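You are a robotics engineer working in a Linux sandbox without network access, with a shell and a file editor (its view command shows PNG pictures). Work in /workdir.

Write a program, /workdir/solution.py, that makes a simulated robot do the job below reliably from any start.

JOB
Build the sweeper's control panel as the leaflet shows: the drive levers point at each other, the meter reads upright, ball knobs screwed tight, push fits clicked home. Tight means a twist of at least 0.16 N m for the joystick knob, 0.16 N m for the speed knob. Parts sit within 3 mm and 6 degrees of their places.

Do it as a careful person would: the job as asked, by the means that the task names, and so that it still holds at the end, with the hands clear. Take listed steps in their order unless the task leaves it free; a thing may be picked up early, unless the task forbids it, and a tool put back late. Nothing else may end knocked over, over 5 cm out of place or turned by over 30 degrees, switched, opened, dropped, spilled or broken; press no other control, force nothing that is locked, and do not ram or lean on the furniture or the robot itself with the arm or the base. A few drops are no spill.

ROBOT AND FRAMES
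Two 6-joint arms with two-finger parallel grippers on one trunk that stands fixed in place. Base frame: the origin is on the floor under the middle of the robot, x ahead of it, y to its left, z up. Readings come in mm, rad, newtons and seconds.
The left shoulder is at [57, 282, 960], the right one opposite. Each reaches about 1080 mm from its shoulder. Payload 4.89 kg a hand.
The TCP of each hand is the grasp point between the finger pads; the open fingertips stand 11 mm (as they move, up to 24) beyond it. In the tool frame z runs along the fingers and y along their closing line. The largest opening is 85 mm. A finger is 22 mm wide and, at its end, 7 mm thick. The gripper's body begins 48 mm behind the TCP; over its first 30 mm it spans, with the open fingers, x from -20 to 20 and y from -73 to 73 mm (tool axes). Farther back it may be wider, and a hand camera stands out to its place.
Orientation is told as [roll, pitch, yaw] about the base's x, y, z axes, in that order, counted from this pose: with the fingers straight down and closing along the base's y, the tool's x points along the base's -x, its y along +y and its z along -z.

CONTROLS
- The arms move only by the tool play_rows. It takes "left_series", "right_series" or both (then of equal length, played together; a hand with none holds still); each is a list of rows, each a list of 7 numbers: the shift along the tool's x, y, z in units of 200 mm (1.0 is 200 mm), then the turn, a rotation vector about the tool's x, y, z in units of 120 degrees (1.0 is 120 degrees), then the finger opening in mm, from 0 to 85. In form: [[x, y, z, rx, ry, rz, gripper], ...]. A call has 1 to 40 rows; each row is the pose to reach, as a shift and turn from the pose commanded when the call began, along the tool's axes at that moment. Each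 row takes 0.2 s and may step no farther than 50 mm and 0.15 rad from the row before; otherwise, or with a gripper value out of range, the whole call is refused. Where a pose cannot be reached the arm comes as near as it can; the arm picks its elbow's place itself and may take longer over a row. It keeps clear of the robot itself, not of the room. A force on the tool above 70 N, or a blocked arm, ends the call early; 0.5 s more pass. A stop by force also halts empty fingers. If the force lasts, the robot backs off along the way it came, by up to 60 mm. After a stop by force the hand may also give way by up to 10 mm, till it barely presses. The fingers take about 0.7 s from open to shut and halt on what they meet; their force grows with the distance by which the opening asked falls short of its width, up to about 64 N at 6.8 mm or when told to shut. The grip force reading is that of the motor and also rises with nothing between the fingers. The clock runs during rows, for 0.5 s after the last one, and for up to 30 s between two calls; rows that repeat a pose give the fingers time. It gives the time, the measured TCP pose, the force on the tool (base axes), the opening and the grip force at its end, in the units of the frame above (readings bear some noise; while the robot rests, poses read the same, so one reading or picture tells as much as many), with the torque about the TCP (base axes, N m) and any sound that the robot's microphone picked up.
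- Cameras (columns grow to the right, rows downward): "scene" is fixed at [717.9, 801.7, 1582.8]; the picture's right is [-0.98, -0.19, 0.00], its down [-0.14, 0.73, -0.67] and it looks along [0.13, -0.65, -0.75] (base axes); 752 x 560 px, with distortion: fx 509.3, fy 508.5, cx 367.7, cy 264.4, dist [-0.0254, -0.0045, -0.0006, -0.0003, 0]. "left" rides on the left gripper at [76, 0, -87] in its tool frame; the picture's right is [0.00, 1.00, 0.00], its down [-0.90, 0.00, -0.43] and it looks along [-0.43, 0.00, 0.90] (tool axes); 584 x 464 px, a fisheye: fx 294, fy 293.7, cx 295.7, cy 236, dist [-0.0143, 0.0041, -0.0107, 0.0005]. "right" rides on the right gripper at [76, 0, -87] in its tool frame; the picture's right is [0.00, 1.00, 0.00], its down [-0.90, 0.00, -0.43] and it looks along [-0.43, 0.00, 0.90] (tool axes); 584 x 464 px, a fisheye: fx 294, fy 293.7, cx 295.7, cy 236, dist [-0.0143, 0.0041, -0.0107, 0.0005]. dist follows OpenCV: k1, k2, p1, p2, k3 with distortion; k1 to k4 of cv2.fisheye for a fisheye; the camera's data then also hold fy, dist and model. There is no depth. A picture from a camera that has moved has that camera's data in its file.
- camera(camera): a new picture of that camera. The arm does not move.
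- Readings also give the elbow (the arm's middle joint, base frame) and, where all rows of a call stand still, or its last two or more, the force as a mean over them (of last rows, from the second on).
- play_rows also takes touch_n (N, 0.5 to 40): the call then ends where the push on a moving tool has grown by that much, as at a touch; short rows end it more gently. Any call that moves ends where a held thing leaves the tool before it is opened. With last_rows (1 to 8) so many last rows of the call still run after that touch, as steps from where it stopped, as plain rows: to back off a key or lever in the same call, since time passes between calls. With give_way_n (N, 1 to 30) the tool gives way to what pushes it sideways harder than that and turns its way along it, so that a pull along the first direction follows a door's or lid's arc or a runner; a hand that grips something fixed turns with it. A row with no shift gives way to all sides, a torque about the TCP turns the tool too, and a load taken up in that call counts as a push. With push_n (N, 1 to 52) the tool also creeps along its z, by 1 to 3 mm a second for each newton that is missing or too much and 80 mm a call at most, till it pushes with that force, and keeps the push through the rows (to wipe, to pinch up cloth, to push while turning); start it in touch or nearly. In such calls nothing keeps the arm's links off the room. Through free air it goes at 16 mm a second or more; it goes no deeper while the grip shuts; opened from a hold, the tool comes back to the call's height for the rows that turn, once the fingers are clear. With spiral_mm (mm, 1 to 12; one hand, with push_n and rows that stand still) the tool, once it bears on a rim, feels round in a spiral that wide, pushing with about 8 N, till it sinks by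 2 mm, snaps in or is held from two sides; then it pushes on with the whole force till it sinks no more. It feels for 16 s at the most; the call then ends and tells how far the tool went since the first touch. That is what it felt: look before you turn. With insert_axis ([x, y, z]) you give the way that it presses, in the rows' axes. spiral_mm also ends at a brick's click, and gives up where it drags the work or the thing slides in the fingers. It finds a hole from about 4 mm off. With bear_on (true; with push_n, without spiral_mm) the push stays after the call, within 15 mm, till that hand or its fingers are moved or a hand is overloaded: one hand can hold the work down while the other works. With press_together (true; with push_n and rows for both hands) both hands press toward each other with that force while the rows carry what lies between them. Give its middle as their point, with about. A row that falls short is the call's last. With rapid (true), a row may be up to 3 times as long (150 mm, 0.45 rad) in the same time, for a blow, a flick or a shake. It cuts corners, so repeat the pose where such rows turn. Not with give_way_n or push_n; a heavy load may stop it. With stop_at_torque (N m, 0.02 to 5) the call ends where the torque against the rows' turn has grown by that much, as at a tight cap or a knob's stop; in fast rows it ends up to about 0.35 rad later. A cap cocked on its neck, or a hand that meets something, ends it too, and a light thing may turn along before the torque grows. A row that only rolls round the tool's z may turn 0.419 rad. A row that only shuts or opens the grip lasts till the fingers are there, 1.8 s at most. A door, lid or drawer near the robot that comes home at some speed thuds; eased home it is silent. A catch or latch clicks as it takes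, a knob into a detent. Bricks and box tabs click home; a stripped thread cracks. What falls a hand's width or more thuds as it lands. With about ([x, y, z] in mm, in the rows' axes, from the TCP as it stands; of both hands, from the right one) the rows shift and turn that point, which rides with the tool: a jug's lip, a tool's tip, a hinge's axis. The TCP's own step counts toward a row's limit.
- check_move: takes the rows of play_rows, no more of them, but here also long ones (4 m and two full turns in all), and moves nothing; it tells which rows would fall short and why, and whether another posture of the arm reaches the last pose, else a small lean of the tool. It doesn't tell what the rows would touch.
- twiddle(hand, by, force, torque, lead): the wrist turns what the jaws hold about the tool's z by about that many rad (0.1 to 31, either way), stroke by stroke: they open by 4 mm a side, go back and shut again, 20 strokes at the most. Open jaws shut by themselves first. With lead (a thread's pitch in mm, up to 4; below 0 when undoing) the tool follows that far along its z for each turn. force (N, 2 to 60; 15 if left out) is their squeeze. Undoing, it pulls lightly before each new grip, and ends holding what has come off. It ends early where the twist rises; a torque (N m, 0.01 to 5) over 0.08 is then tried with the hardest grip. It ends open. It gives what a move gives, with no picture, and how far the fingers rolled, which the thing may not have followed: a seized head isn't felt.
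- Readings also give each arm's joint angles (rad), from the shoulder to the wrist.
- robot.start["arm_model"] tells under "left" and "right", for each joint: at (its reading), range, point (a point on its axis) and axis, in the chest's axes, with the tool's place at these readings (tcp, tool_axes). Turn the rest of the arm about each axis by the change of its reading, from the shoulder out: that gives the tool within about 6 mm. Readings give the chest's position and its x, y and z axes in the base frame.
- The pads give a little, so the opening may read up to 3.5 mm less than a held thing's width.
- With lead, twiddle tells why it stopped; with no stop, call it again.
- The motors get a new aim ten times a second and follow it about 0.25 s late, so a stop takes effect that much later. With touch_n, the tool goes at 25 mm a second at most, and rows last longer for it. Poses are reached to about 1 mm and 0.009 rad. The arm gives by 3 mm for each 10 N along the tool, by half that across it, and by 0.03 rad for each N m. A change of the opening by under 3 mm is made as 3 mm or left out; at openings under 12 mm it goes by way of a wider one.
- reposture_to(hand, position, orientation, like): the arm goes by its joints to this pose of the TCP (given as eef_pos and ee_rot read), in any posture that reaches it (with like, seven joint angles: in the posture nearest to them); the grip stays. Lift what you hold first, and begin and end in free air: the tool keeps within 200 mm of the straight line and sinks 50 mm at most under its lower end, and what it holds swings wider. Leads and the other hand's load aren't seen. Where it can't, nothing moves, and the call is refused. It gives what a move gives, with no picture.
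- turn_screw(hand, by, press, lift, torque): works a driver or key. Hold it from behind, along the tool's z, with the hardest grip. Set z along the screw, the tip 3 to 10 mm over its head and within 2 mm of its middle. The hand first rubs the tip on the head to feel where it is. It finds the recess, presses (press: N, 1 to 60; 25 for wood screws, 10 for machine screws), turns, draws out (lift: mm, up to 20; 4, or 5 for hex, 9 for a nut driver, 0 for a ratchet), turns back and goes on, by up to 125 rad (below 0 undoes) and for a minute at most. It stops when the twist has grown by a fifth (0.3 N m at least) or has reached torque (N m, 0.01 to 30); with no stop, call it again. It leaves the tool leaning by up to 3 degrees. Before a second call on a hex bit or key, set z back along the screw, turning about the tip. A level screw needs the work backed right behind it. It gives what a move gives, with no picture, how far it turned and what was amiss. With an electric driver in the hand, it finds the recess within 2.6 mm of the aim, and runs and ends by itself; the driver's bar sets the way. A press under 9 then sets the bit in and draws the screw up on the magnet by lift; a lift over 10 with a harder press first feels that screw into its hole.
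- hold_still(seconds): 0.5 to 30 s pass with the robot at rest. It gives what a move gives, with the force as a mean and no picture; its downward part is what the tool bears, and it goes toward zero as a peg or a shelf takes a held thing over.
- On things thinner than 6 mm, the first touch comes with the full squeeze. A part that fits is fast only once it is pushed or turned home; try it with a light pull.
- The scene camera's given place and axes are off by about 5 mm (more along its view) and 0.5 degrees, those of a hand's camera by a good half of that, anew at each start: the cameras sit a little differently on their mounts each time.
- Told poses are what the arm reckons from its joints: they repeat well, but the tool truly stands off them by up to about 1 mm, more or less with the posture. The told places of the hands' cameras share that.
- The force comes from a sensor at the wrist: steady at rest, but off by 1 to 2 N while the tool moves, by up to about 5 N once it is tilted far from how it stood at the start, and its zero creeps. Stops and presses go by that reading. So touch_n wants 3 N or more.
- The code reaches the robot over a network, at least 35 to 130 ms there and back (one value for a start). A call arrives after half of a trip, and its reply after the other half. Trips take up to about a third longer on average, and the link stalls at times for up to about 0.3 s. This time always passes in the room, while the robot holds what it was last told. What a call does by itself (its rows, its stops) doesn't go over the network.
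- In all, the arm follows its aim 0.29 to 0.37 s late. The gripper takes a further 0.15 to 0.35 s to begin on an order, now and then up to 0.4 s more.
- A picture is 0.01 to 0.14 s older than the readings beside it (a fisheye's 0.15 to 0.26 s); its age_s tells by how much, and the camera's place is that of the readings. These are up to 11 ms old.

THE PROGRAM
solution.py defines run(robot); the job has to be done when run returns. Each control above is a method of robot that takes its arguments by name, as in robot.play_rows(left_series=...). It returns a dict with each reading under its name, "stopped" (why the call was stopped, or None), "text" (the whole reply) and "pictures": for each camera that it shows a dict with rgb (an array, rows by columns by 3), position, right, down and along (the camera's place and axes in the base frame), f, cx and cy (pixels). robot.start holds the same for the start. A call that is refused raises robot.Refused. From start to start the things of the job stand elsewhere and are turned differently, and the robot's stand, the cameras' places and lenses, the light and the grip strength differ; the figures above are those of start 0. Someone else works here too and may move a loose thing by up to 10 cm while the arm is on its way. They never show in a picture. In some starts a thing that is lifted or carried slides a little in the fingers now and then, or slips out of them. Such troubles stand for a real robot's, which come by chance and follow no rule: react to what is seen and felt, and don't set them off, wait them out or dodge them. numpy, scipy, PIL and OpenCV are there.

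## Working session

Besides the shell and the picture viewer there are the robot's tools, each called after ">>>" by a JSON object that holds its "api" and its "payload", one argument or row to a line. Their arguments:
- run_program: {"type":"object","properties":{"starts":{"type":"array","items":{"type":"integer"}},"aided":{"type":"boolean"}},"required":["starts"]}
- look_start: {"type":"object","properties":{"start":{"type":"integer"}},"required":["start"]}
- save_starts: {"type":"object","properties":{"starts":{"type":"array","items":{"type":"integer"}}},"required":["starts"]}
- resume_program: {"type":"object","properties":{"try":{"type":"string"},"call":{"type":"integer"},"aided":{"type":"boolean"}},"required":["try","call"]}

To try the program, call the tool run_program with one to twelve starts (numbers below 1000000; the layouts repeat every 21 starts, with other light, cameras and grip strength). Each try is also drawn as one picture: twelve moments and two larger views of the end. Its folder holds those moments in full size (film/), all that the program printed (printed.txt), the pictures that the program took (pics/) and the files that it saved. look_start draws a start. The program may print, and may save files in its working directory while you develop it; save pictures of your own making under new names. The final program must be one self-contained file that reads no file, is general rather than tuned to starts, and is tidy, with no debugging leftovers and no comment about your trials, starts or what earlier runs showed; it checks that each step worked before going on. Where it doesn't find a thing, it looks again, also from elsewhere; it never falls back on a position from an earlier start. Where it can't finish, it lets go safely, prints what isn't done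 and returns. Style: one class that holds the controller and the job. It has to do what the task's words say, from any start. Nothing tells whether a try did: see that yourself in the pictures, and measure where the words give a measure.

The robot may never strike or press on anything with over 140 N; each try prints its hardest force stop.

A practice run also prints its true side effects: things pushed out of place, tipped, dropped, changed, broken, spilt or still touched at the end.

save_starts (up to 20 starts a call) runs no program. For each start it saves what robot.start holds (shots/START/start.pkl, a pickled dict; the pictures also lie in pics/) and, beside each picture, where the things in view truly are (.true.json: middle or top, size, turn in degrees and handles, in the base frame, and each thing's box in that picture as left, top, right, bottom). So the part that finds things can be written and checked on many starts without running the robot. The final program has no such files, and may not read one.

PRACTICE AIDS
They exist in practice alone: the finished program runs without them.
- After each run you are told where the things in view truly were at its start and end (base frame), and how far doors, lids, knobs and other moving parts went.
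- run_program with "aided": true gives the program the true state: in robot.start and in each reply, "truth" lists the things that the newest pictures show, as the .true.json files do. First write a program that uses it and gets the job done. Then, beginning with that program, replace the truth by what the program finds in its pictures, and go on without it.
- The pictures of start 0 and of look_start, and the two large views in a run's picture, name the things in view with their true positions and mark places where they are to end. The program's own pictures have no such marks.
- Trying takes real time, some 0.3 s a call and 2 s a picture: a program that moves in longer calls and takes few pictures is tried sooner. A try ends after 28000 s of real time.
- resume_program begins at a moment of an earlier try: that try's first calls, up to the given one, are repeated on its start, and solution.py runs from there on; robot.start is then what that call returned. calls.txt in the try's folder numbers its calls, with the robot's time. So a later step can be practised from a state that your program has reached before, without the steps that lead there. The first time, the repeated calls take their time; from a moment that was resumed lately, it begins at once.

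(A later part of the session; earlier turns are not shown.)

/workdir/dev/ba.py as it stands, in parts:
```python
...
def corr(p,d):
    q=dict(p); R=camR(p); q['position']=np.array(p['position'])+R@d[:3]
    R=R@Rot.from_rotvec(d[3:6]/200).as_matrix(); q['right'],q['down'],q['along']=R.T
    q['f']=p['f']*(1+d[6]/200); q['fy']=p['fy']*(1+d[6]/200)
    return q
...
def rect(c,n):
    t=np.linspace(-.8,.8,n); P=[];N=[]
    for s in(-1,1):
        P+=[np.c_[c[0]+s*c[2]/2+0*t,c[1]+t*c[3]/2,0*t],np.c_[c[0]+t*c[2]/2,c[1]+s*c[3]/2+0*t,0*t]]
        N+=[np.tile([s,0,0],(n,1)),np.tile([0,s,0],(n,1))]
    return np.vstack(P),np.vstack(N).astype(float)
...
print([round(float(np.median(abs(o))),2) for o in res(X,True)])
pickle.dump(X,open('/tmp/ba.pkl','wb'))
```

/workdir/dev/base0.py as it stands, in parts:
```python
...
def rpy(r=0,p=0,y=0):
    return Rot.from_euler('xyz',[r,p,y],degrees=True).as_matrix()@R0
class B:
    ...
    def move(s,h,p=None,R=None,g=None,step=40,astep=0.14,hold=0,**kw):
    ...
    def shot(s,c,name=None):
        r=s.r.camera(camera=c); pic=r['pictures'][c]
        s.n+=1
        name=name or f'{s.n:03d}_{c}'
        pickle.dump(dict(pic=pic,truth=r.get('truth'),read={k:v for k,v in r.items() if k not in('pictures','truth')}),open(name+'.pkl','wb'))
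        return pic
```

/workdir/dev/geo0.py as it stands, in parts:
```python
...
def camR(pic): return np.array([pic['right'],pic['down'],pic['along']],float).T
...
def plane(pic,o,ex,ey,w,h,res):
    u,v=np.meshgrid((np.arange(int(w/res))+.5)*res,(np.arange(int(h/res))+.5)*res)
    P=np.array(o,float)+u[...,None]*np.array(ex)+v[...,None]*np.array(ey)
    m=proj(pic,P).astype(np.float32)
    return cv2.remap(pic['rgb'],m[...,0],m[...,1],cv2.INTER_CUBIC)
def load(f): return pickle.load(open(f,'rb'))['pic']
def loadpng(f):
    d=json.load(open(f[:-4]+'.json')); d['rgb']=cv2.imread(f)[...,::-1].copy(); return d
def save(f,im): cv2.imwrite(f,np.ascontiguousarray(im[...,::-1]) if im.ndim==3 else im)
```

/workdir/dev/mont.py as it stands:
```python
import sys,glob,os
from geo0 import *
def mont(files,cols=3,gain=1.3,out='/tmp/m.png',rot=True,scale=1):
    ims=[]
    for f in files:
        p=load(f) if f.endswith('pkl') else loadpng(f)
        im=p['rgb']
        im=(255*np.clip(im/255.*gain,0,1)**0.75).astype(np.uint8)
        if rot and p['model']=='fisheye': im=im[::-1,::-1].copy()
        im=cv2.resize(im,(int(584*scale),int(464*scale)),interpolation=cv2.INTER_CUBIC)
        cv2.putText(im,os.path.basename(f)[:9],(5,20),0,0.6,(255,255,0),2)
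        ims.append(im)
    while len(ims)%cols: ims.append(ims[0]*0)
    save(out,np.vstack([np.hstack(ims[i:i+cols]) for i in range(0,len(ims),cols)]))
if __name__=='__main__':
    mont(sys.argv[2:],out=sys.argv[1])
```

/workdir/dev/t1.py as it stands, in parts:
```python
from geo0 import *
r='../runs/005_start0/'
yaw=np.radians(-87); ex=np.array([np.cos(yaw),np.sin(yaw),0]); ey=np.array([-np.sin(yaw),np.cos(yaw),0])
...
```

View /tmp/m.png

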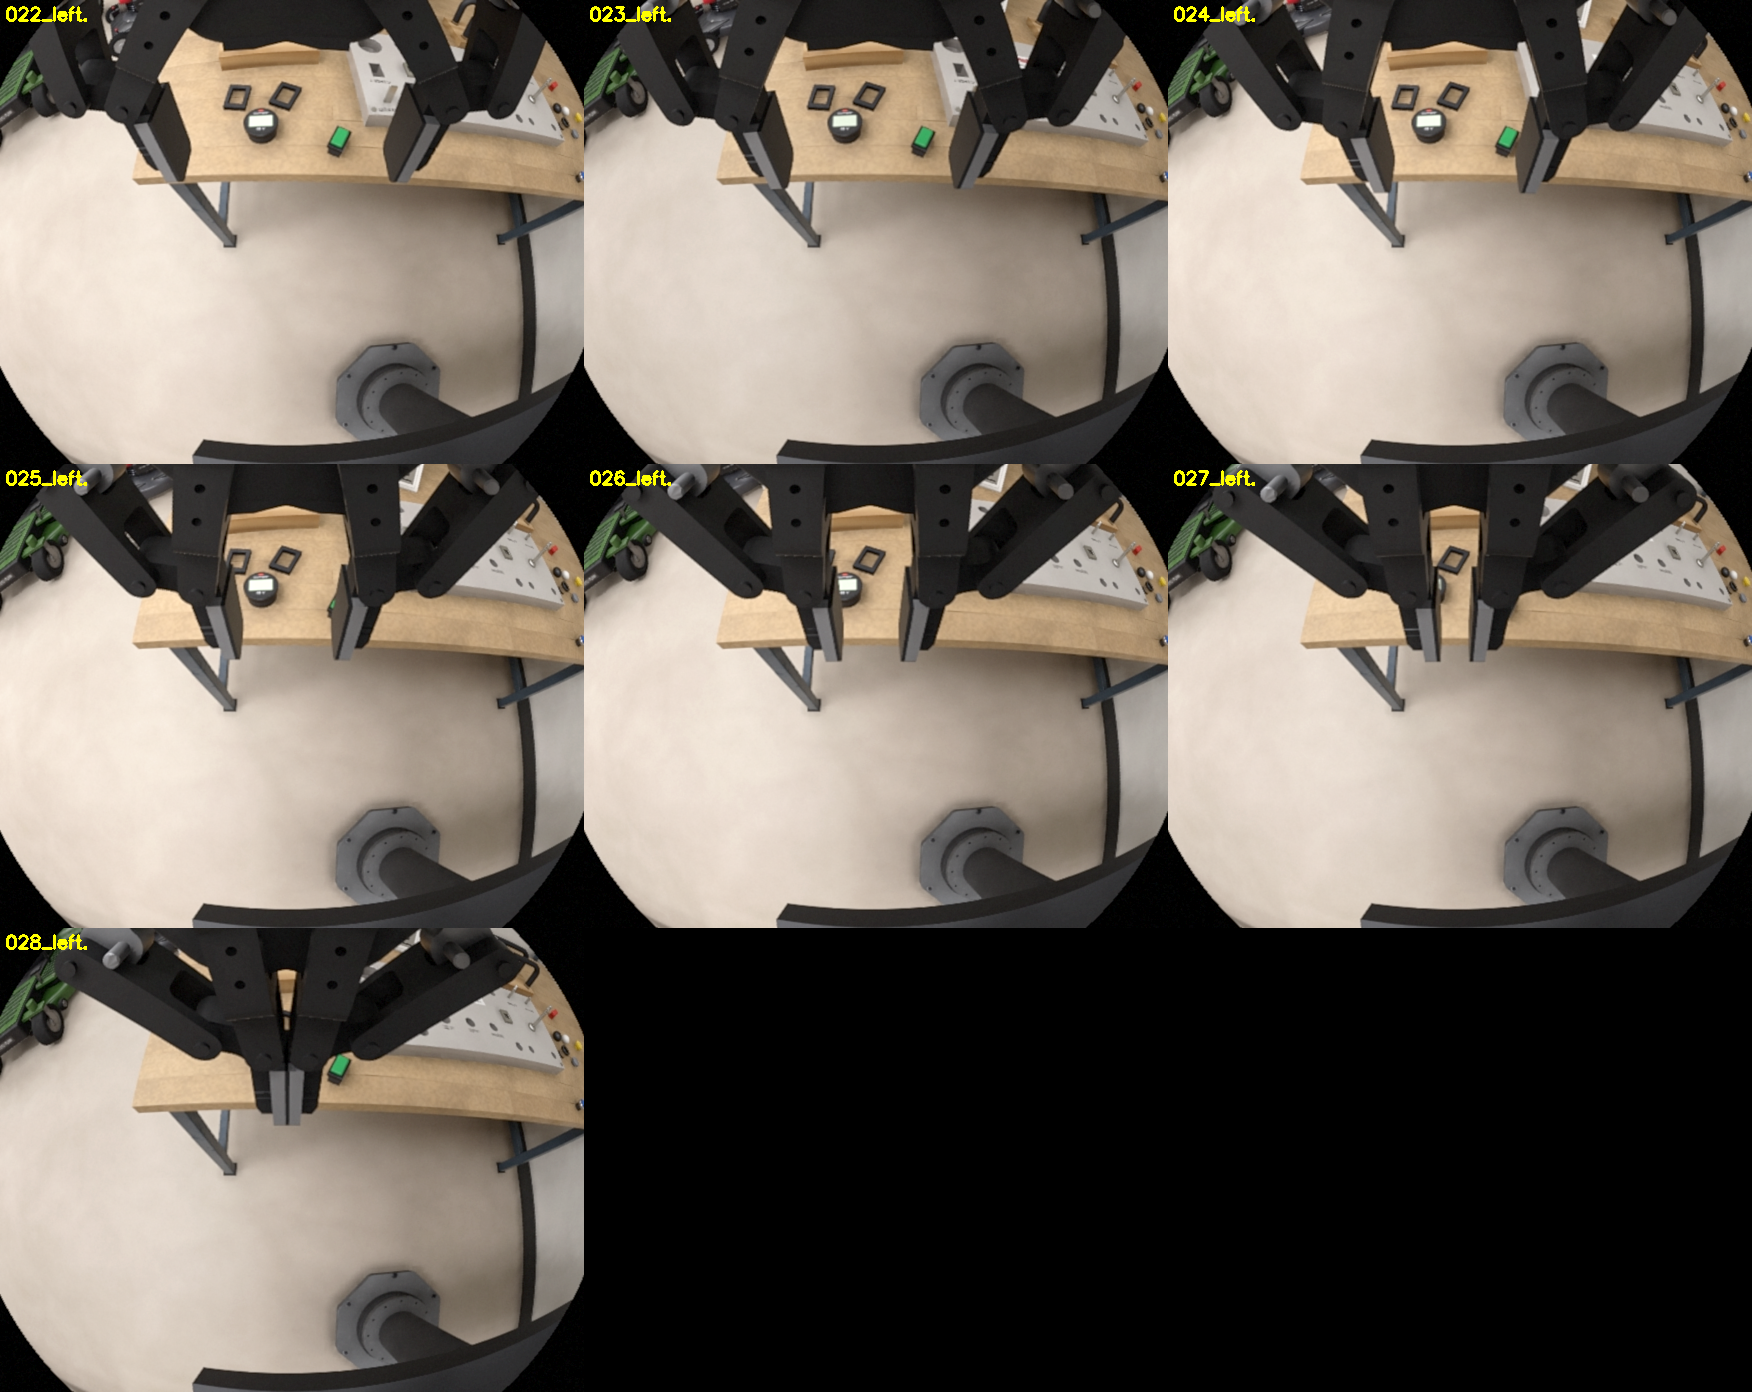

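```bash
cd /workdir/dev
cat > t2.py <<'EOF'
from geo0 import *
import glob
from scipy.spatial.transform import Rotation as Rot
X=pickle.load(open('/tmp/ba.pkl','rb'))
def corr(p,d):
    q=dict(p); R=camR(p); q['position']=np.array(p['position'])+R@d[:3]
    R=R@Rot.from_rotvec(d[3:6]/200).as_matrix(); q['right'],q['down'],q['along']=R.T
    q['f']=p['f']*(1+d[6]/200); q['fy']=p['fy']*(1+d[6]/200)
    return q
def L(f):
    f=glob.glob('../runs/'+f+'*.pkl')[0]
    return corr(load(f),X[4:11] if 'left' in f else X[11:18])
def side(f,c,z0=740,W=80,H=70,res=0.2,ex=None):
    p=L(f); c=np.array([c[0],c[1],0.]); d=c-np.array(p['position']); d[2]=0; d/=np.linalg.norm(d)
    ex=np.array([d[1],-d[0],0]) if ex is None else np.array([np.cos(np.radians(ex)),np.sin(np.radians(ex)),0])
    im=plane(p,c-ex*W/2+[0,0,z0+H],ex,[0,0,-1],W,H,res)
    im=(255*np.clip(im/255.*1.5,0,1)**0.55).astype(np.uint8)
    for z in range(z0,z0+H+1,10):
        y=int((z0+H-z)/res); cv2.putText(im,str(z),(0,y),0,.4,(255,255,0),1)
        for u in range(-int(W/20)*10,int(W/2)+1,10): cv2.drawMarker(im,(int((u+W/2)/res),y),(0,255,255) if u else (255,0,0),0,5)
    return im
if __name__=='__main__':
    seen={}
    for f in sorted(glob.glob('../runs/005_start0/*.pkl')):
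        for t in pickle.load(open(f,'rb'))['truth']: seen[(t['name'],tuple(t['centre']))]=t
    for t in seen.values():
        if 'knob' in t['name'] or 'brake' in t['name'] or 'block' in t['name'] or 'rack' in t['name']: print(t)
    a='005_start0/0'
    ims=[side(a+'12',(647,424)),side(a+'11',(652,336)),side(a+'28',(646,-353)),side(a+'28',(647,-415)),
         side(a+'29',(678,-514),ex=-70),side(a+'28',(815,-365)),side(a+'29',(799,-433)),side(a+'29',(794,-562)),
         side(a+'27',(815,-365)),side(a+'27',(794,-562)),side(a+'26',(878,-521)),side(a+'28',(878,-521))]
    save('/tmp/m.png',np.vstack([np.hstack(ims[i:i+4]) for i in(0,4,8)]))
EOF
python3 t2.py
```

```text
{'name': 'joystick knob', 'centre': [875.0, -375.0, 766.0], 'size': [35.0, 35.0, 32.0], 'yaw': -67.0, 'tilt': 0, 'foot_top_z': [750.0, 782.0]}
{'name': 'speed knob', 'centre': [882.0, -435.0, 763.0], 'size': [29.0, 29.0, 27.0], 'yaw': -91.0, 'tilt': 0, 'foot_top_z': [750.0, 777.0]}
{'name': 'broom knob', 'centre': [878.0, -521.0, 762.0], 'size': [32.0, 32.0, 25.0], 'yaw': -114.0, 'tilt': 0, 'foot_top_z': [750.0, 775.0]}
```

View /tmp/m.png

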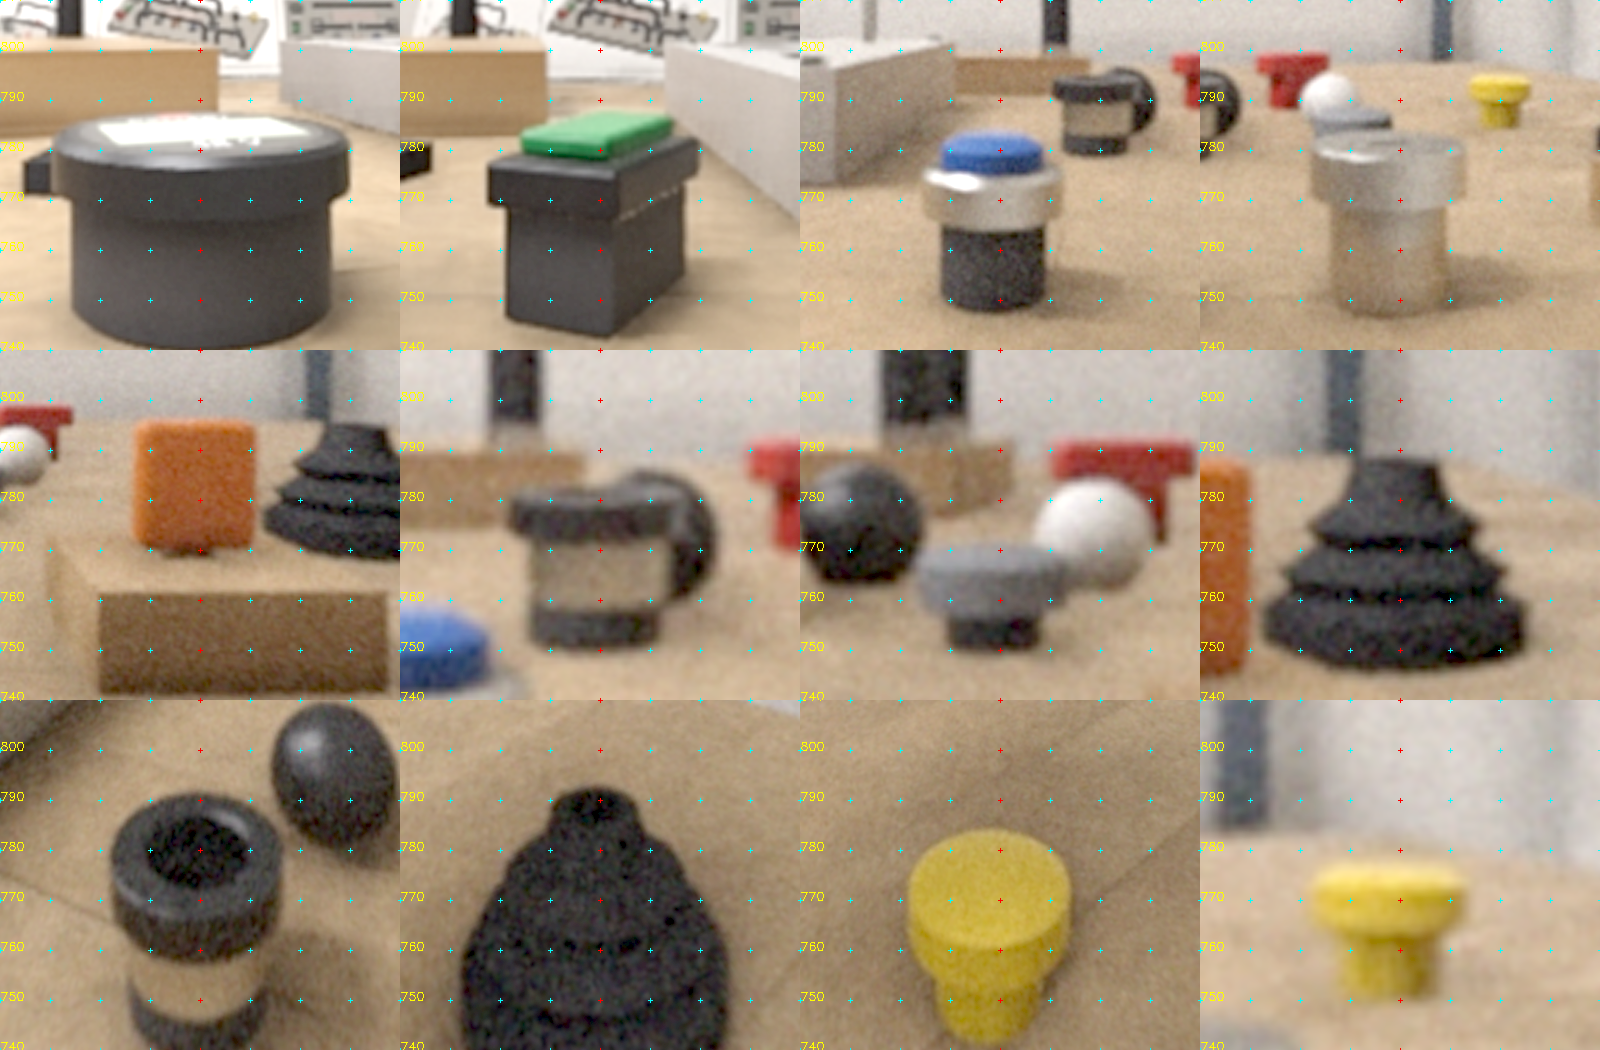

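```bash
cd /workdir/dev
cat > t3.py <<'EOF'
from t2 import *
def W(u,v): 
    a=np.radians(X[3]); return X[:2]+u*np.array([np.cos(a),np.sin(a)])+v*np.array([-np.sin(a),np.cos(a)])
a='005_start0/0'
r1=[side(a+'20',W(195,-10),z0=780,W=60,H=120,res=.2),side(a+'18',W(163,85),z0=780,W=60,H=120,res=.2),side(a+'18',W(240,85),z0=780,W=60,H=120,res=.2),side(a+'11',W(-243,-88),z0=780,W=60,H=120,res=.2,ex=-86.5),side(a+'20',W(163,85),z0=780,W=60,H=120,res=.2),side(a+'20',W(240,85),z0=780,W=60,H=120,res=.2)]
r2=[side(a+'14',(877,469),z0=770,W=180,H=160,res=.3,ex=-85),side(a+'30',(1046,-191),z0=740,W=360,H=160,res=.3,ex=-86)]
r3=[side(a+'12',(998,469),z0=770,W=180,H=110,res=.3,ex=-85),side(a+'12',(877,469),z0=820,W=180,H=110,res=.3,ex=-85),side(a+'20',(1046,-191),z0=790,W=360,H=110,res=.3,ex=-86)[:,:600]]
save('/tmp/m.png',np.vstack([np.hstack(r) for r in(r1,r2,r3)]))
p=loadpng('../shots/3/pics/000_scene.png'); q=loadpng('../shots/1/pics/000_scene.png'); s=loadpng('../shots/4/pics/000_scene.png')
ims=[]
for n in (1,3,4,6):
    p=loadpng(f'../shots/{n}/pics/000_scene.png'); st=pickle.load(open(f'../shots/{n}/start.pkl','rb')); c=np.array(st['left_eef_pos'])
    im=plane(p,c+[110,0,300],[-1,0,0],[0,0,-1],240,340,.6); im=(255*np.clip(im/255.*1.5,0,1)**0.55).astype(np.uint8)
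    for z in range(-20,300,20):
        for x in range(-100,130,20): cv2.drawMarker(im,(int((x+110)/.6),int((300-z)/.6)),(255,0,0) if x==0 or z%100==0 else (0,255,255),0,5)
    ims.append(im)
save('/tmp/m2.png',np.hstack(ims))
EOF
python3 t3.py
```

```text
(no output)
```

View /tmp/m.png

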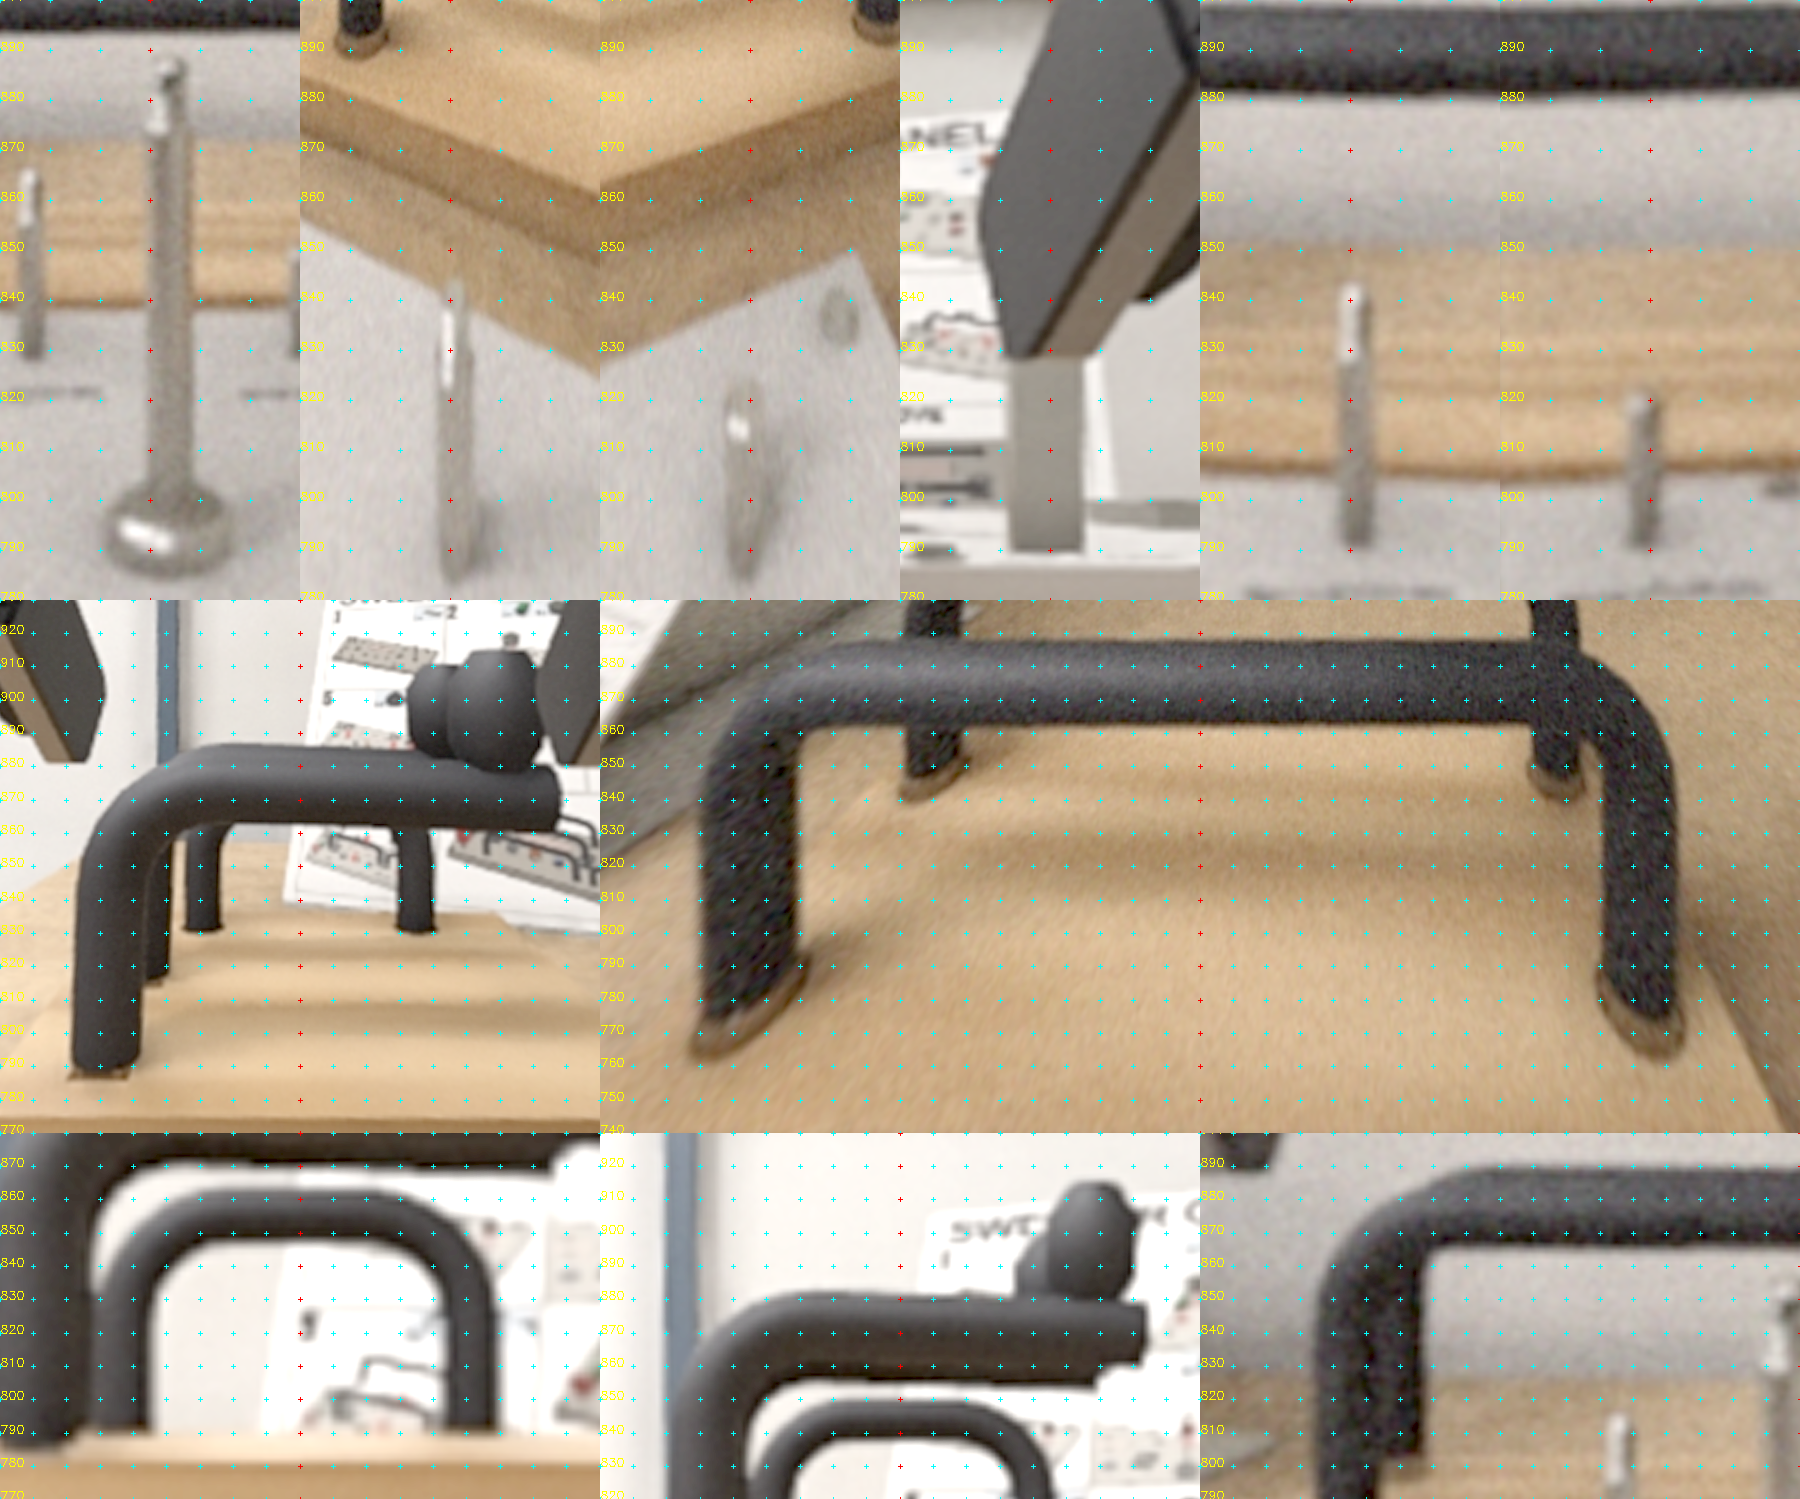

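View /tmp/m2.png

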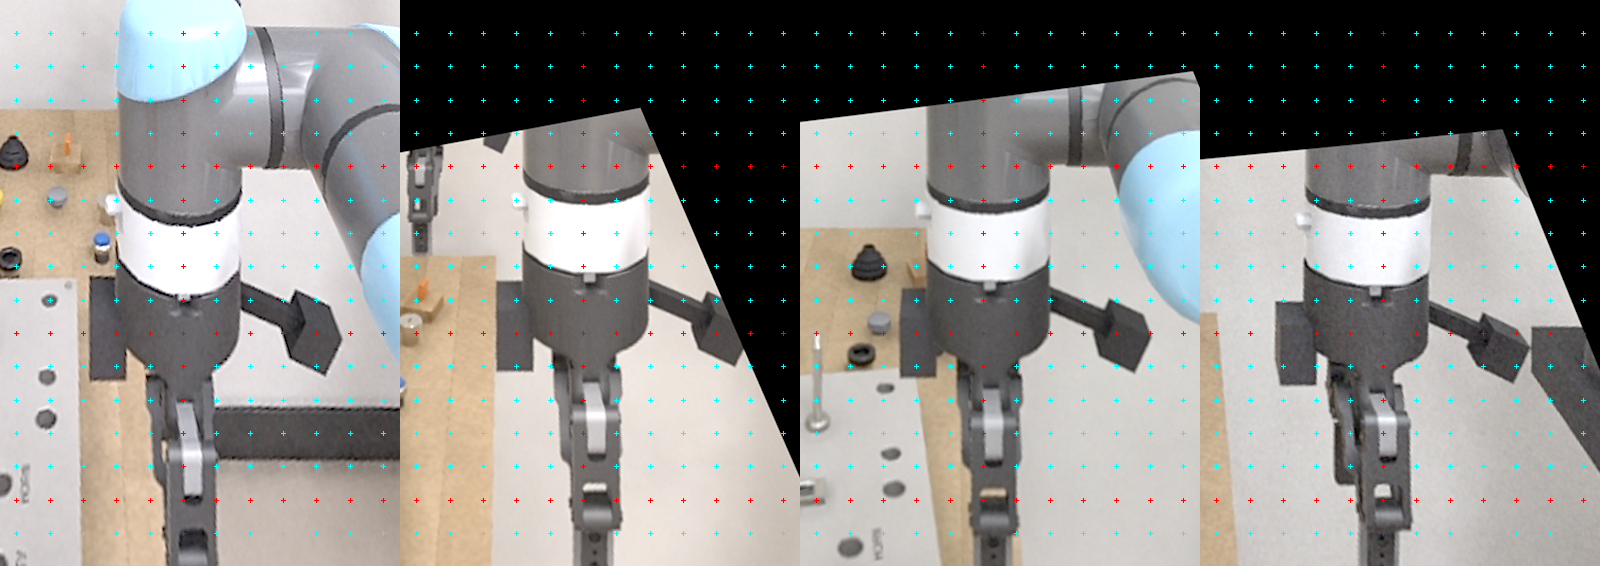

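```bash
cd /workdir
cat dev/base0.py > solution.py; cat >> solution.py <<'EOF'
def run(robot):
    import builtins, io, contextlib
    b=B(robot); t0=time.time()
    def v(h,p,R,g=None):
        b.move(h,p,R,g=g,hold=1,step=48); b.shot(h)
    with contextlib.redirect_stdout(io.StringIO()):
        b.move('right',[600,-450,1050],rpy(0,0,0))
        v('left',[830,150,950],rpy(0,0,0))
        v('left',[830,150,950],rpy(0,0,-100))
        v('left',[830,150,950],rpy(0,0,100))
        v('left',[900,420,1000],rpy(0,-10,0))
        v('left',[780,420,950],rpy(0,0,0))
        b.move('left',[600,450,1050],rpy(0,0,0))
        v('right',[830,-150,950],rpy(0,0,0))
        v('right',[830,-150,950],rpy(0,0,100))
        v('right',[830,-150,950],rpy(0,0,-100))
        v('right',[960,-230,1000],rpy(0,-25,0))
        v('right',[920,-400,920],rpy(0,0,0))
        v('right',[840,-500,920],rpy(0,0,0))
        v('right',[740,-380,920],rpy(0,0,0))
    print(t0,time.time()-t0)
EOF
```

```text
(no output)
```

>>> {"api": "run_program", "payload": {
  "starts": [21,22,23,24,25,26,27],
  "aided": true
}}

```text
start 21: the program ran to its end; ended at 33 s after 26 calls; force stops 0; side effects: none; picture: runs/007_start21/film.png
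truly, at the start (base frame, mm): control panel middle [834.0, 6.0, 819.0], turned -87.0 degrees; drive lever middle [877.0, 469.0, 835.0], turned -85.0 degrees; lever seal middle [762.0, 515.0, 755.0], turned -98.0 degrees; drive lever middle [937.0, 474.0, 835.0], turned -85.0 degrees; lever seal middle [763.0, 425.0, 755.0], turned -114.0 degrees; joystick boot middle [794.0, -563.0, 769.0], turned -81.0 degrees; grab bar middle [1116.0, -186.0, 822.0], turned -86.0 degrees; grab bar middle [1046.0, -191.0, 822.0], turned -86.0 degrees; hand rest middle [998.0, 469.0, 812.0], turned -85.0 degrees; battery meter middle [682.0, 465.0, 767.0], turned -88.0 degrees; light switch middle [652.0, 336.0, 768.0], turned -116.0 degrees; horn button middle [646.0, -353.0, 766.0], turned -73.0 degrees; key switch middle [647.0, -415.0, 766.0], turned -86.0 degrees; ignition key middle [678.0, -514.0, 775.0], turned -70.0 degrees; power outlet middle [814.0, -365.0, 765.0], turned -91.0 degrees; outlet cover middle [798.0, -433.0, 760.0], turned -66.0 degrees
truly, at the end (base frame, mm): control panel middle [834.0, 6.0, 819.0], turned -87.0 degrees; drive lever middle [877.0, 469.0, 835.0], turned -85.0 degrees; lever seal middle [762.0, 515.0, 755.0], turned -98.0 degrees; drive lever middle [937.0, 474.0, 835.0], turned -85.0 degrees; lever seal middle [763.0, 425.0, 755.0], turned -114.0 degrees; joystick boot middle [794.0, -563.0, 769.0], turned -81.0 degrees; grab bar middle [1116.0, -186.0, 822.0], turned -86.0 degrees; grab bar middle [1046.0, -191.0, 822.0], turned -86.0 degrees; hand rest middle [998.0, 469.0, 812.0], turned -85.0 degrees; battery meter middle [682.0, 465.0, 767.0], turned -88.0 degrees; light switch middle [652.0, 336.0, 768.0], turned -116.0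 degrees; horn button middle [646.0, -353.0, 766.0], turned -73.0 degrees; key switch middle [647.0, -415.0, 766.0], turned -86.0 degrees; ignition key middle [678.0, -514.0, 775.0], turned -70.0 degrees; power outlet middle [814.0, -365.0, 765.0], turned -91.0 degrees; outlet cover middle [798.0, -433.0, 760.0], turned -66.0 degrees
1798439641.438649 79.97950601577759

start 22: the program ran to its end; ended at 29 s after 26 calls; force stops 0; side effects: none; picture: runs/007_start22/film.png
truly, at the start (base frame, mm): control panel middle [820.0, 31.0, 819.0], turned -89.0 degrees; drive lever middle [878.0, 460.0, 835.0], turned -96.0 degrees; lever seal middle [786.0, 481.0, 755.0], turned -71.0 degrees; drive lever middle [937.0, 454.0, 835.0], turned -96.0 degrees; lever seal middle [790.0, 379.0, 755.0], turned -118.0 degrees; joystick boot middle [814.0, -551.0, 769.0], turned -108.0 degrees; grab bar middle [1127.0, -213.0, 822.0], turned -93.0 degrees; grab bar middle [1057.0, -209.0, 822.0], turned -93.0 degrees; hand rest middle [996.0, 437.0, 812.0], turned -96.0 degrees; battery meter middle [662.0, 461.0, 767.0], turned -66.0 degrees; light switch middle [697.0, 390.0, 768.0], turned -89.0 degrees; horn button middle [670.0, -339.0, 766.0], turned -101.0 degrees; key switch middle [660.0, -412.0, 766.0], turned -106.0 degrees; ignition key middle [722.0, -544.0, 775.0], turned -94.0 degrees; power outlet middle [797.0, -304.0, 765.0], turned -81.0 degrees; outlet cover middle [736.0, -447.0, 760.0], turned -87.0 degrees
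truly, at the end (base frame, mm): control panel middle [820.0, 31.0, 819.0], turned -89.0 degrees; drive lever middle [878.0, 460.0, 835.0], turned -96.0 degrees; lever seal middle [786.0, 481.0, 755.0], turned -71.0 degrees; drive lever middle [937.0, 454.0, 835.0], turned -96.0 degrees; lever seal middle [790.0, 379.0, 755.0], turned -118.0 degrees; joystick boot middle [814.0, -551.0, 769.0], turned -108.0 degrees; grab bar middle [1127.0, -213.0, 822.0], turned -93.0 degrees; grab bar middle [1057.0, -209.0, 822.0], turned -93.0 degrees; hand rest middle [996.0, 437.0, 812.0], turned -96.0 degrees; battery meter middle [662.0, 461.0, 767.0], turned -66.0 degrees; light switch middle [697.0, 390.0, 768.0], turned -89.0 degrees; horn button middle [670.0, -339.0, 766.0], turned -101.0 degrees; key switch middle [660.0, -412.0, 766.0], turned -106.0 degrees; ignition key middle [722.0, -544.0, 775.0], turned -94.0 degrees; power outlet middle [797.0, -304.0, 765.0], turned -81.0 degrees; outlet cover middle [736.0, -447.0, 760.0], turned -87.0 degrees
1798439672.1581542 85.76637315750122

start 23: the program ran to its end; ended at 32 s after 26 calls; force stops 0; side effects: none; picture: runs/007_start23/film.png
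truly, at the start (base frame, mm): control panel middle [856.0, 31.0, 819.0], turned -89.0 degrees; drive lever middle [930.0, 466.0, 835.0], turned -89.0 degrees; lever seal middle [793.0, 514.0, 755.0], turned -80.0 degrees; drive lever middle [990.0, 467.0, 835.0], turned -89.0 degrees; lever seal middle [719.0, 391.0, 755.0], turned -115.0 degrees; joystick boot middle [797.0, -527.0, 769.0], turned -77.0 degrees; grab bar middle [1110.0, -246.0, 822.0], turned -92.0 degrees; grab bar middle [1040.0, -244.0, 822.0], turned -92.0 degrees; hand rest middle [1050.0, 457.0, 812.0], turned -89.0 degrees; battery meter middle [700.0, 513.0, 767.0], turned -67.0 degrees; light switch middle [651.0, 302.0, 768.0], turned -109.0 degrees; horn button middle [730.0, -362.0, 766.0], turned -58.0 degrees; key switch middle [642.0, -387.0, 766.0], turned -84.0 degrees; ignition key middle [662.0, -552.0, 775.0], turned -92.0 degrees; power outlet middle [680.0, -272.0, 765.0], turned -66.0 degrees; outlet cover middle [808.0, -405.0, 760.0], turned -126.0 degrees
truly, at the end (base frame, mm): control panel middle [856.0, 31.0, 819.0], turned -89.0 degrees; drive lever middle [930.0, 466.0, 835.0], turned -89.0 degrees; lever seal middle [793.0, 514.0, 755.0], turned -80.0 degrees; drive lever middle [990.0, 467.0, 835.0], turned -89.0 degrees; lever seal middle [719.0, 391.0, 755.0], turned -115.0 degrees; joystick boot middle [797.0, -527.0, 769.0], turned -77.0 degrees; grab bar middle [1110.0, -246.0, 822.0], turned -92.0 degrees; grab bar middle [1040.0, -244.0, 822.0], turned -92.0 degrees; hand rest middle [1050.0, 457.0, 812.0], turned -89.0 degrees; battery meter middle [700.0, 513.0, 767.0], turned -67.0 degrees; light switch middle [651.0, 302.0, 768.0], turned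 -109.0 degrees; horn button middle [730.0, -362.0, 766.0], turned -58.0 degrees; key switch middle [642.0, -387.0, 766.0], turned -84.0 degrees; ignition key middle [662.0, -552.0, 775.0], turned -92.0 degrees; power outlet middle [680.0, -272.0, 765.0], turned -66.0 degrees; outlet cover middle [808.0, -405.0, 760.0], turned -126.0 degrees
1798439669.3859174 86.14176750183105

start 24: the program ran to its end; ended at 31 s after 26 calls; force stops 1, the hardest at 87 N; side effects: none; picture: runs/007_start24/film.png
truly, at the start (base frame, mm): control panel middle [808.0, 22.0, 819.0], turned -85.0 degrees; drive lever middle [892.0, 499.0, 835.0], turned -88.0 degrees; lever seal middle [811.0, 526.0, 755.0], turned -102.0 degrees; drive lever middle [952.0, 500.0, 835.0], turned -88.0 degrees; lever seal middle [797.0, 375.0, 755.0], turned -81.0 degrees; joystick boot middle [796.0, -531.0, 769.0], turned -59.0 degrees; grab bar middle [1065.0, -219.0, 822.0], turned -89.0 degrees; grab bar middle [995.0, -220.0, 822.0], turned -89.0 degrees; hand rest middle [1012.0, 492.0, 812.0], turned -88.0 degrees; battery meter middle [669.0, 497.0, 767.0], turned -46.0 degrees; light switch middle [697.0, 416.0, 768.0], turned -113.0 degrees; horn button middle [723.0, -328.0, 766.0], turned -113.0 degrees; key switch middle [718.0, -459.0, 766.0], turned -114.0 degrees; ignition key middle [707.0, -535.0, 775.0], turned -108.0 degrees; power outlet middle [777.0, -326.0, 765.0], turned -94.0 degrees; outlet cover middle [887.0, -473.0, 760.0], turned -125.0 degrees
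truly, at the end (base frame, mm): control panel middle [808.0, 22.0, 819.0], turned -85.0 degrees; drive lever middle [892.0, 499.0, 835.0], turned -88.0 degrees; lever seal middle [811.0, 526.0, 755.0], turned -102.0 degrees; drive lever middle [952.0, 500.0, 835.0], turned -88.0 degrees; lever seal middle [797.0, 375.0, 755.0], turned -81.0 degrees; joystick boot middle [796.0, -531.0, 769.0], turned -59.0 degrees; grab bar middle [1065.0, -219.0, 822.0], turned -89.0 degrees; grab bar middle [995.0, -220.0, 822.0], turned -89.0 degrees; hand rest middle [1012.0, 492.0, 812.0], turned -88.0 degrees; battery meter middle [669.0, 497.0, 767.0], turned -46.0 degrees; light switch middle [697.0, 416.0, 768.0], turned -113.0 degrees; horn button middle [723.0, -328.0, 766.0], turned -113.0 degrees; key switch middle [718.0, -459.0, 766.0], turned -114.0 degrees; ignition key middle [707.0, -535.0, 775.0], turned -108.0 degrees; power outlet middle [777.0, -326.0, 765.0], turned -94.0 degrees; outlet cover middle [887.0, -473.0, 760.0], turned -125.0 degrees
1798439640.8927174 73.0640001296997

start 25: the program ran to its end; ended at 33 s after 26 calls; force stops 0; side effects: none; picture: runs/007_start25/film.png
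truly, at the start (base frame, mm): control panel middle [794.0, 19.0, 819.0], turned -83.0 degrees; drive lever middle [915.0, 460.0, 835.0], turned -95.0 degrees; lever seal middle [825.0, 502.0, 755.0], turned -118.0 degrees; drive lever middle [975.0, 455.0, 835.0], turned -95.0 degrees; lever seal middle [830.0, 421.0, 755.0], turned -115.0 degrees; joystick boot middle [783.0, -563.0, 769.0], turned -80.0 degrees; grab bar middle [1116.0, -250.0, 822.0], turned -95.0 degrees; grab bar middle [1046.0, -245.0, 822.0], turned -95.0 degrees; hand rest middle [1033.0, 440.0, 812.0], turned -95.0 degrees; battery meter middle [698.0, 474.0, 767.0], turned -75.0 degrees; light switch middle [708.0, 388.0, 768.0], turned -58.0 degrees; horn button middle [685.0, -371.0, 766.0], turned -117.0 degrees; key switch middle [671.0, -428.0, 766.0], turned -88.0 degrees; ignition key middle [696.0, -548.0, 775.0], turned -74.0 degrees; power outlet middle [773.0, -324.0, 765.0], turned -120.0 degrees; outlet cover middle [758.0, -416.0, 760.0], turned -98.0 degrees
truly, at the end (base frame, mm): control panel middle [794.0, 19.0, 819.0], turned -83.0 degrees; drive lever middle [915.0, 460.0, 835.0], turned -95.0 degrees; lever seal middle [825.0, 502.0, 755.0], turned -118.0 degrees; drive lever middle [975.0, 455.0, 835.0], turned -95.0 degrees; lever seal middle [830.0, 421.0, 755.0], turned -115.0 degrees; joystick boot middle [783.0, -563.0, 769.0], turned -80.0 degrees; grab bar middle [1116.0, -250.0, 822.0], turned -95.0 degrees; grab bar middle [1046.0, -245.0, 822.0], turned -95.0 degrees; hand rest middle [1033.0, 440.0, 812.0], turned -95.0 degrees; battery meter middle [698.0, 474.0, 767.0], turned -75.0 degrees; light switch middle [708.0, 388.0, 768.0], turned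 -58.0 degrees; horn button middle [685.0, -371.0, 766.0], turned -117.0 degrees; key switch middle [671.0, -428.0, 766.0], turned -88.0 degrees; ignition key middle [696.0, -548.0, 775.0], turned -74.0 degrees; power outlet middle [773.0, -324.0, 765.0], turned -120.0 degrees; outlet cover middle [758.0, -416.0, 760.0], turned -98.0 degrees
1798439638.9295425 74.81493139266968

start 26: the program ran to its end; ended at 30 s after 26 calls; force stops 0; side effects: none; picture: runs/007_start26/film.png
truly, at the start (base frame, mm): control panel middle [811.0, 25.0, 819.0], turned -89.0 degrees; drive lever middle [897.0, 461.0, 835.0], turned -95.0 degrees; lever seal middle [783.0, 504.0, 755.0], turned -104.0 degrees; drive lever middle [957.0, 455.0, 835.0], turned -95.0 degrees; lever seal middle [785.0, 440.0, 755.0], turned -91.0 degrees; joystick boot middle [796.0, -565.0, 769.0], turned -87.0 degrees; grab bar middle [1099.0, -222.0, 822.0], turned -92.0 degrees; grab bar middle [1029.0, -219.0, 822.0], turned -92.0 degrees; hand rest middle [1015.0, 439.0, 812.0], turned -95.0 degrees; battery meter middle [668.0, 512.0, 767.0], turned -95.0 degrees; light switch middle [713.0, 381.0, 768.0], turned -84.0 degrees; horn button middle [662.0, -313.0, 766.0], turned -76.0 degrees; key switch middle [705.0, -447.0, 766.0], turned -108.0 degrees; ignition key middle [702.0, -547.0, 775.0], turned -124.0 degrees; power outlet middle [818.0, -331.0, 765.0], turned -56.0 degrees; outlet cover middle [646.0, -426.0, 760.0], turned -95.0 degrees
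truly, at the end (base frame, mm): control panel middle [811.0, 25.0, 819.0], turned -89.0 degrees; drive lever middle [897.0, 461.0, 835.0], turned -95.0 degrees; lever seal middle [783.0, 504.0, 755.0], turned -104.0 degrees; drive lever middle [957.0, 455.0, 835.0], turned -95.0 degrees; lever seal middle [785.0, 440.0, 755.0], turned -91.0 degrees; joystick boot middle [796.0, -565.0, 769.0], turned -87.0 degrees; grab bar middle [1099.0, -222.0, 822.0], turned -92.0 degrees; grab bar middle [1029.0, -219.0, 822.0], turned -92.0 degrees; hand rest middle [1015.0, 439.0, 812.0], turned -95.0 degrees; battery meter middle [668.0, 512.0, 767.0], turned -95.0 degrees; light switch middle [713.0, 381.0, 768.0], turned -84.0 degrees; horn button middle [662.0, -313.0, 766.0], turned -76.0 degrees; key switch middle [705.0, -447.0, 766.0], turned -108.0 degrees; ignition key middle [702.0, -547.0, 775.0], turned -124.0 degrees; power outlet middle [818.0, -331.0, 765.0], turned -56.0 degrees; outlet cover middle [646.0, -426.0, 760.0], turned -95.0 degrees
1798439671.4379697 87.93431520462036

start 27: the program ran to its end; ended at 31 s after 26 calls; force stops 0; side effects: none; picture: runs/007_start27/film.png
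truly, at the start (base frame, mm): control panel middle [802.0, 24.0, 819.0], turned -85.0 degrees; drive lever middle [909.0, 490.0, 835.0], turned -105.0 degrees; lever seal middle [800.0, 482.0, 755.0], turned -76.0 degrees; drive lever middle [967.0, 474.0, 835.0], turned -105.0 degrees; lever seal middle [802.0, 402.0, 755.0], turned -131.0 degrees; joystick boot middle [817.0, -563.0, 769.0], turned -65.0 degrees; grab bar middle [1076.0, -214.0, 822.0], turned -90.0 degrees; grab bar middle [1006.0, -215.0, 822.0], turned -90.0 degrees; hand rest middle [1022.0, 449.0, 812.0], turned -105.0 degrees; battery meter middle [674.0, 499.0, 767.0], turned -70.0 degrees; light switch middle [699.0, 413.0, 768.0], turned -66.0 degrees; horn button middle [667.0, -332.0, 766.0], turned -105.0 degrees; key switch middle [666.0, -423.0, 766.0], turned -84.0 degrees; ignition key middle [717.0, -569.0, 775.0], turned -62.0 degrees; power outlet middle [743.0, -320.0, 765.0], turned -113.0 degrees; outlet cover middle [759.0, -387.0, 760.0], turned -63.0 degrees
truly, at the end (base frame, mm): control panel middle [802.0, 24.0, 819.0], turned -85.0 degrees; drive lever middle [909.0, 490.0, 835.0], turned -105.0 degrees; lever seal middle [800.0, 482.0, 755.0], turned -76.0 degrees; drive lever middle [967.0, 474.0, 835.0], turned -105.0 degrees; lever seal middle [802.0, 402.0, 755.0], turned -131.0 degrees; joystick boot middle [817.0, -563.0, 769.0], turned -65.0 degrees; grab bar middle [1076.0, -214.0, 822.0], turned -90.0 degrees; grab bar middle [1006.0, -215.0, 822.0], turned -90.0 degrees; hand rest middle [1022.0, 449.0, 812.0], turned -105.0 degrees; battery meter middle [674.0, 499.0, 767.0], turned -70.0 degrees; light switch middle [699.0, 413.0, 768.0], turned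 -66.0 degrees; horn button middle [667.0, -332.0, 766.0], turned -105.0 degrees; key switch middle [666.0, -423.0, 766.0], turned -84.0 degrees; ignition key middle [717.0, -569.0, 775.0], turned -62.0 degrees; power outlet middle [743.0, -320.0, 765.0], turned -113.0 degrees; outlet cover middle [759.0, -387.0, 760.0], turned -63.0 degrees
1798439640.47395 76.54813432693481
```

```bash
cd /workdir/runs/007_start24; cat calls.txt | tr '\n' ';'; python3 -c "
import pickle,glob
for f in sorted(glob.glob('*.pkl')):
    d=pickle.load(open(f,'rb'))['read']; h=f[4:-4]; print(f,d[h+'_eef_pos'],d[h+'_ee_rot'],d[h+'_joint angles'],d[h+'_elbow'])
"
```

```text
1 2.4 s play_rows;2 4.5 s play_rows;3 4.6 s camera;4 8.2 s play_rows;5 8.3 s camera;6 11.5 s play_rows;7 11.6 s camera;8 12.6 s play_rows;9 12.7 s camera;10 14.2 s play_rows;11 14.3 s camera;12 15.6 s play_rows;13 18.3 s play_rows;14 18.4 s camera;15 22.0 s play_rows;16 22.1 s camera;17 25.2 s play_rows;18 25.4 s camera;19 26.3 s play_rows;20 26.4 s camera;21 28.4 s play_rows;22 28.5 s camera;23 29.7 s play_rows;24 29.8 s camera;25 31.0 s play_rows;26 31.1 s camera;Traceback (most recent call last):
  File "<string>", line 4, in <module>
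    d=pickle.load(open(f,'rb'))['read']; h=f[4:-4]; print(f,d[h+'_eef_pos'],d[h+'_ee_rot'],d[h+'_joint angles'],d[h+'_elbow'])
                                                            ~^^^^^^^^^^^^^^
KeyError: 'left_eef_pos'
```

View /workdir/runs/007_start24/film.png

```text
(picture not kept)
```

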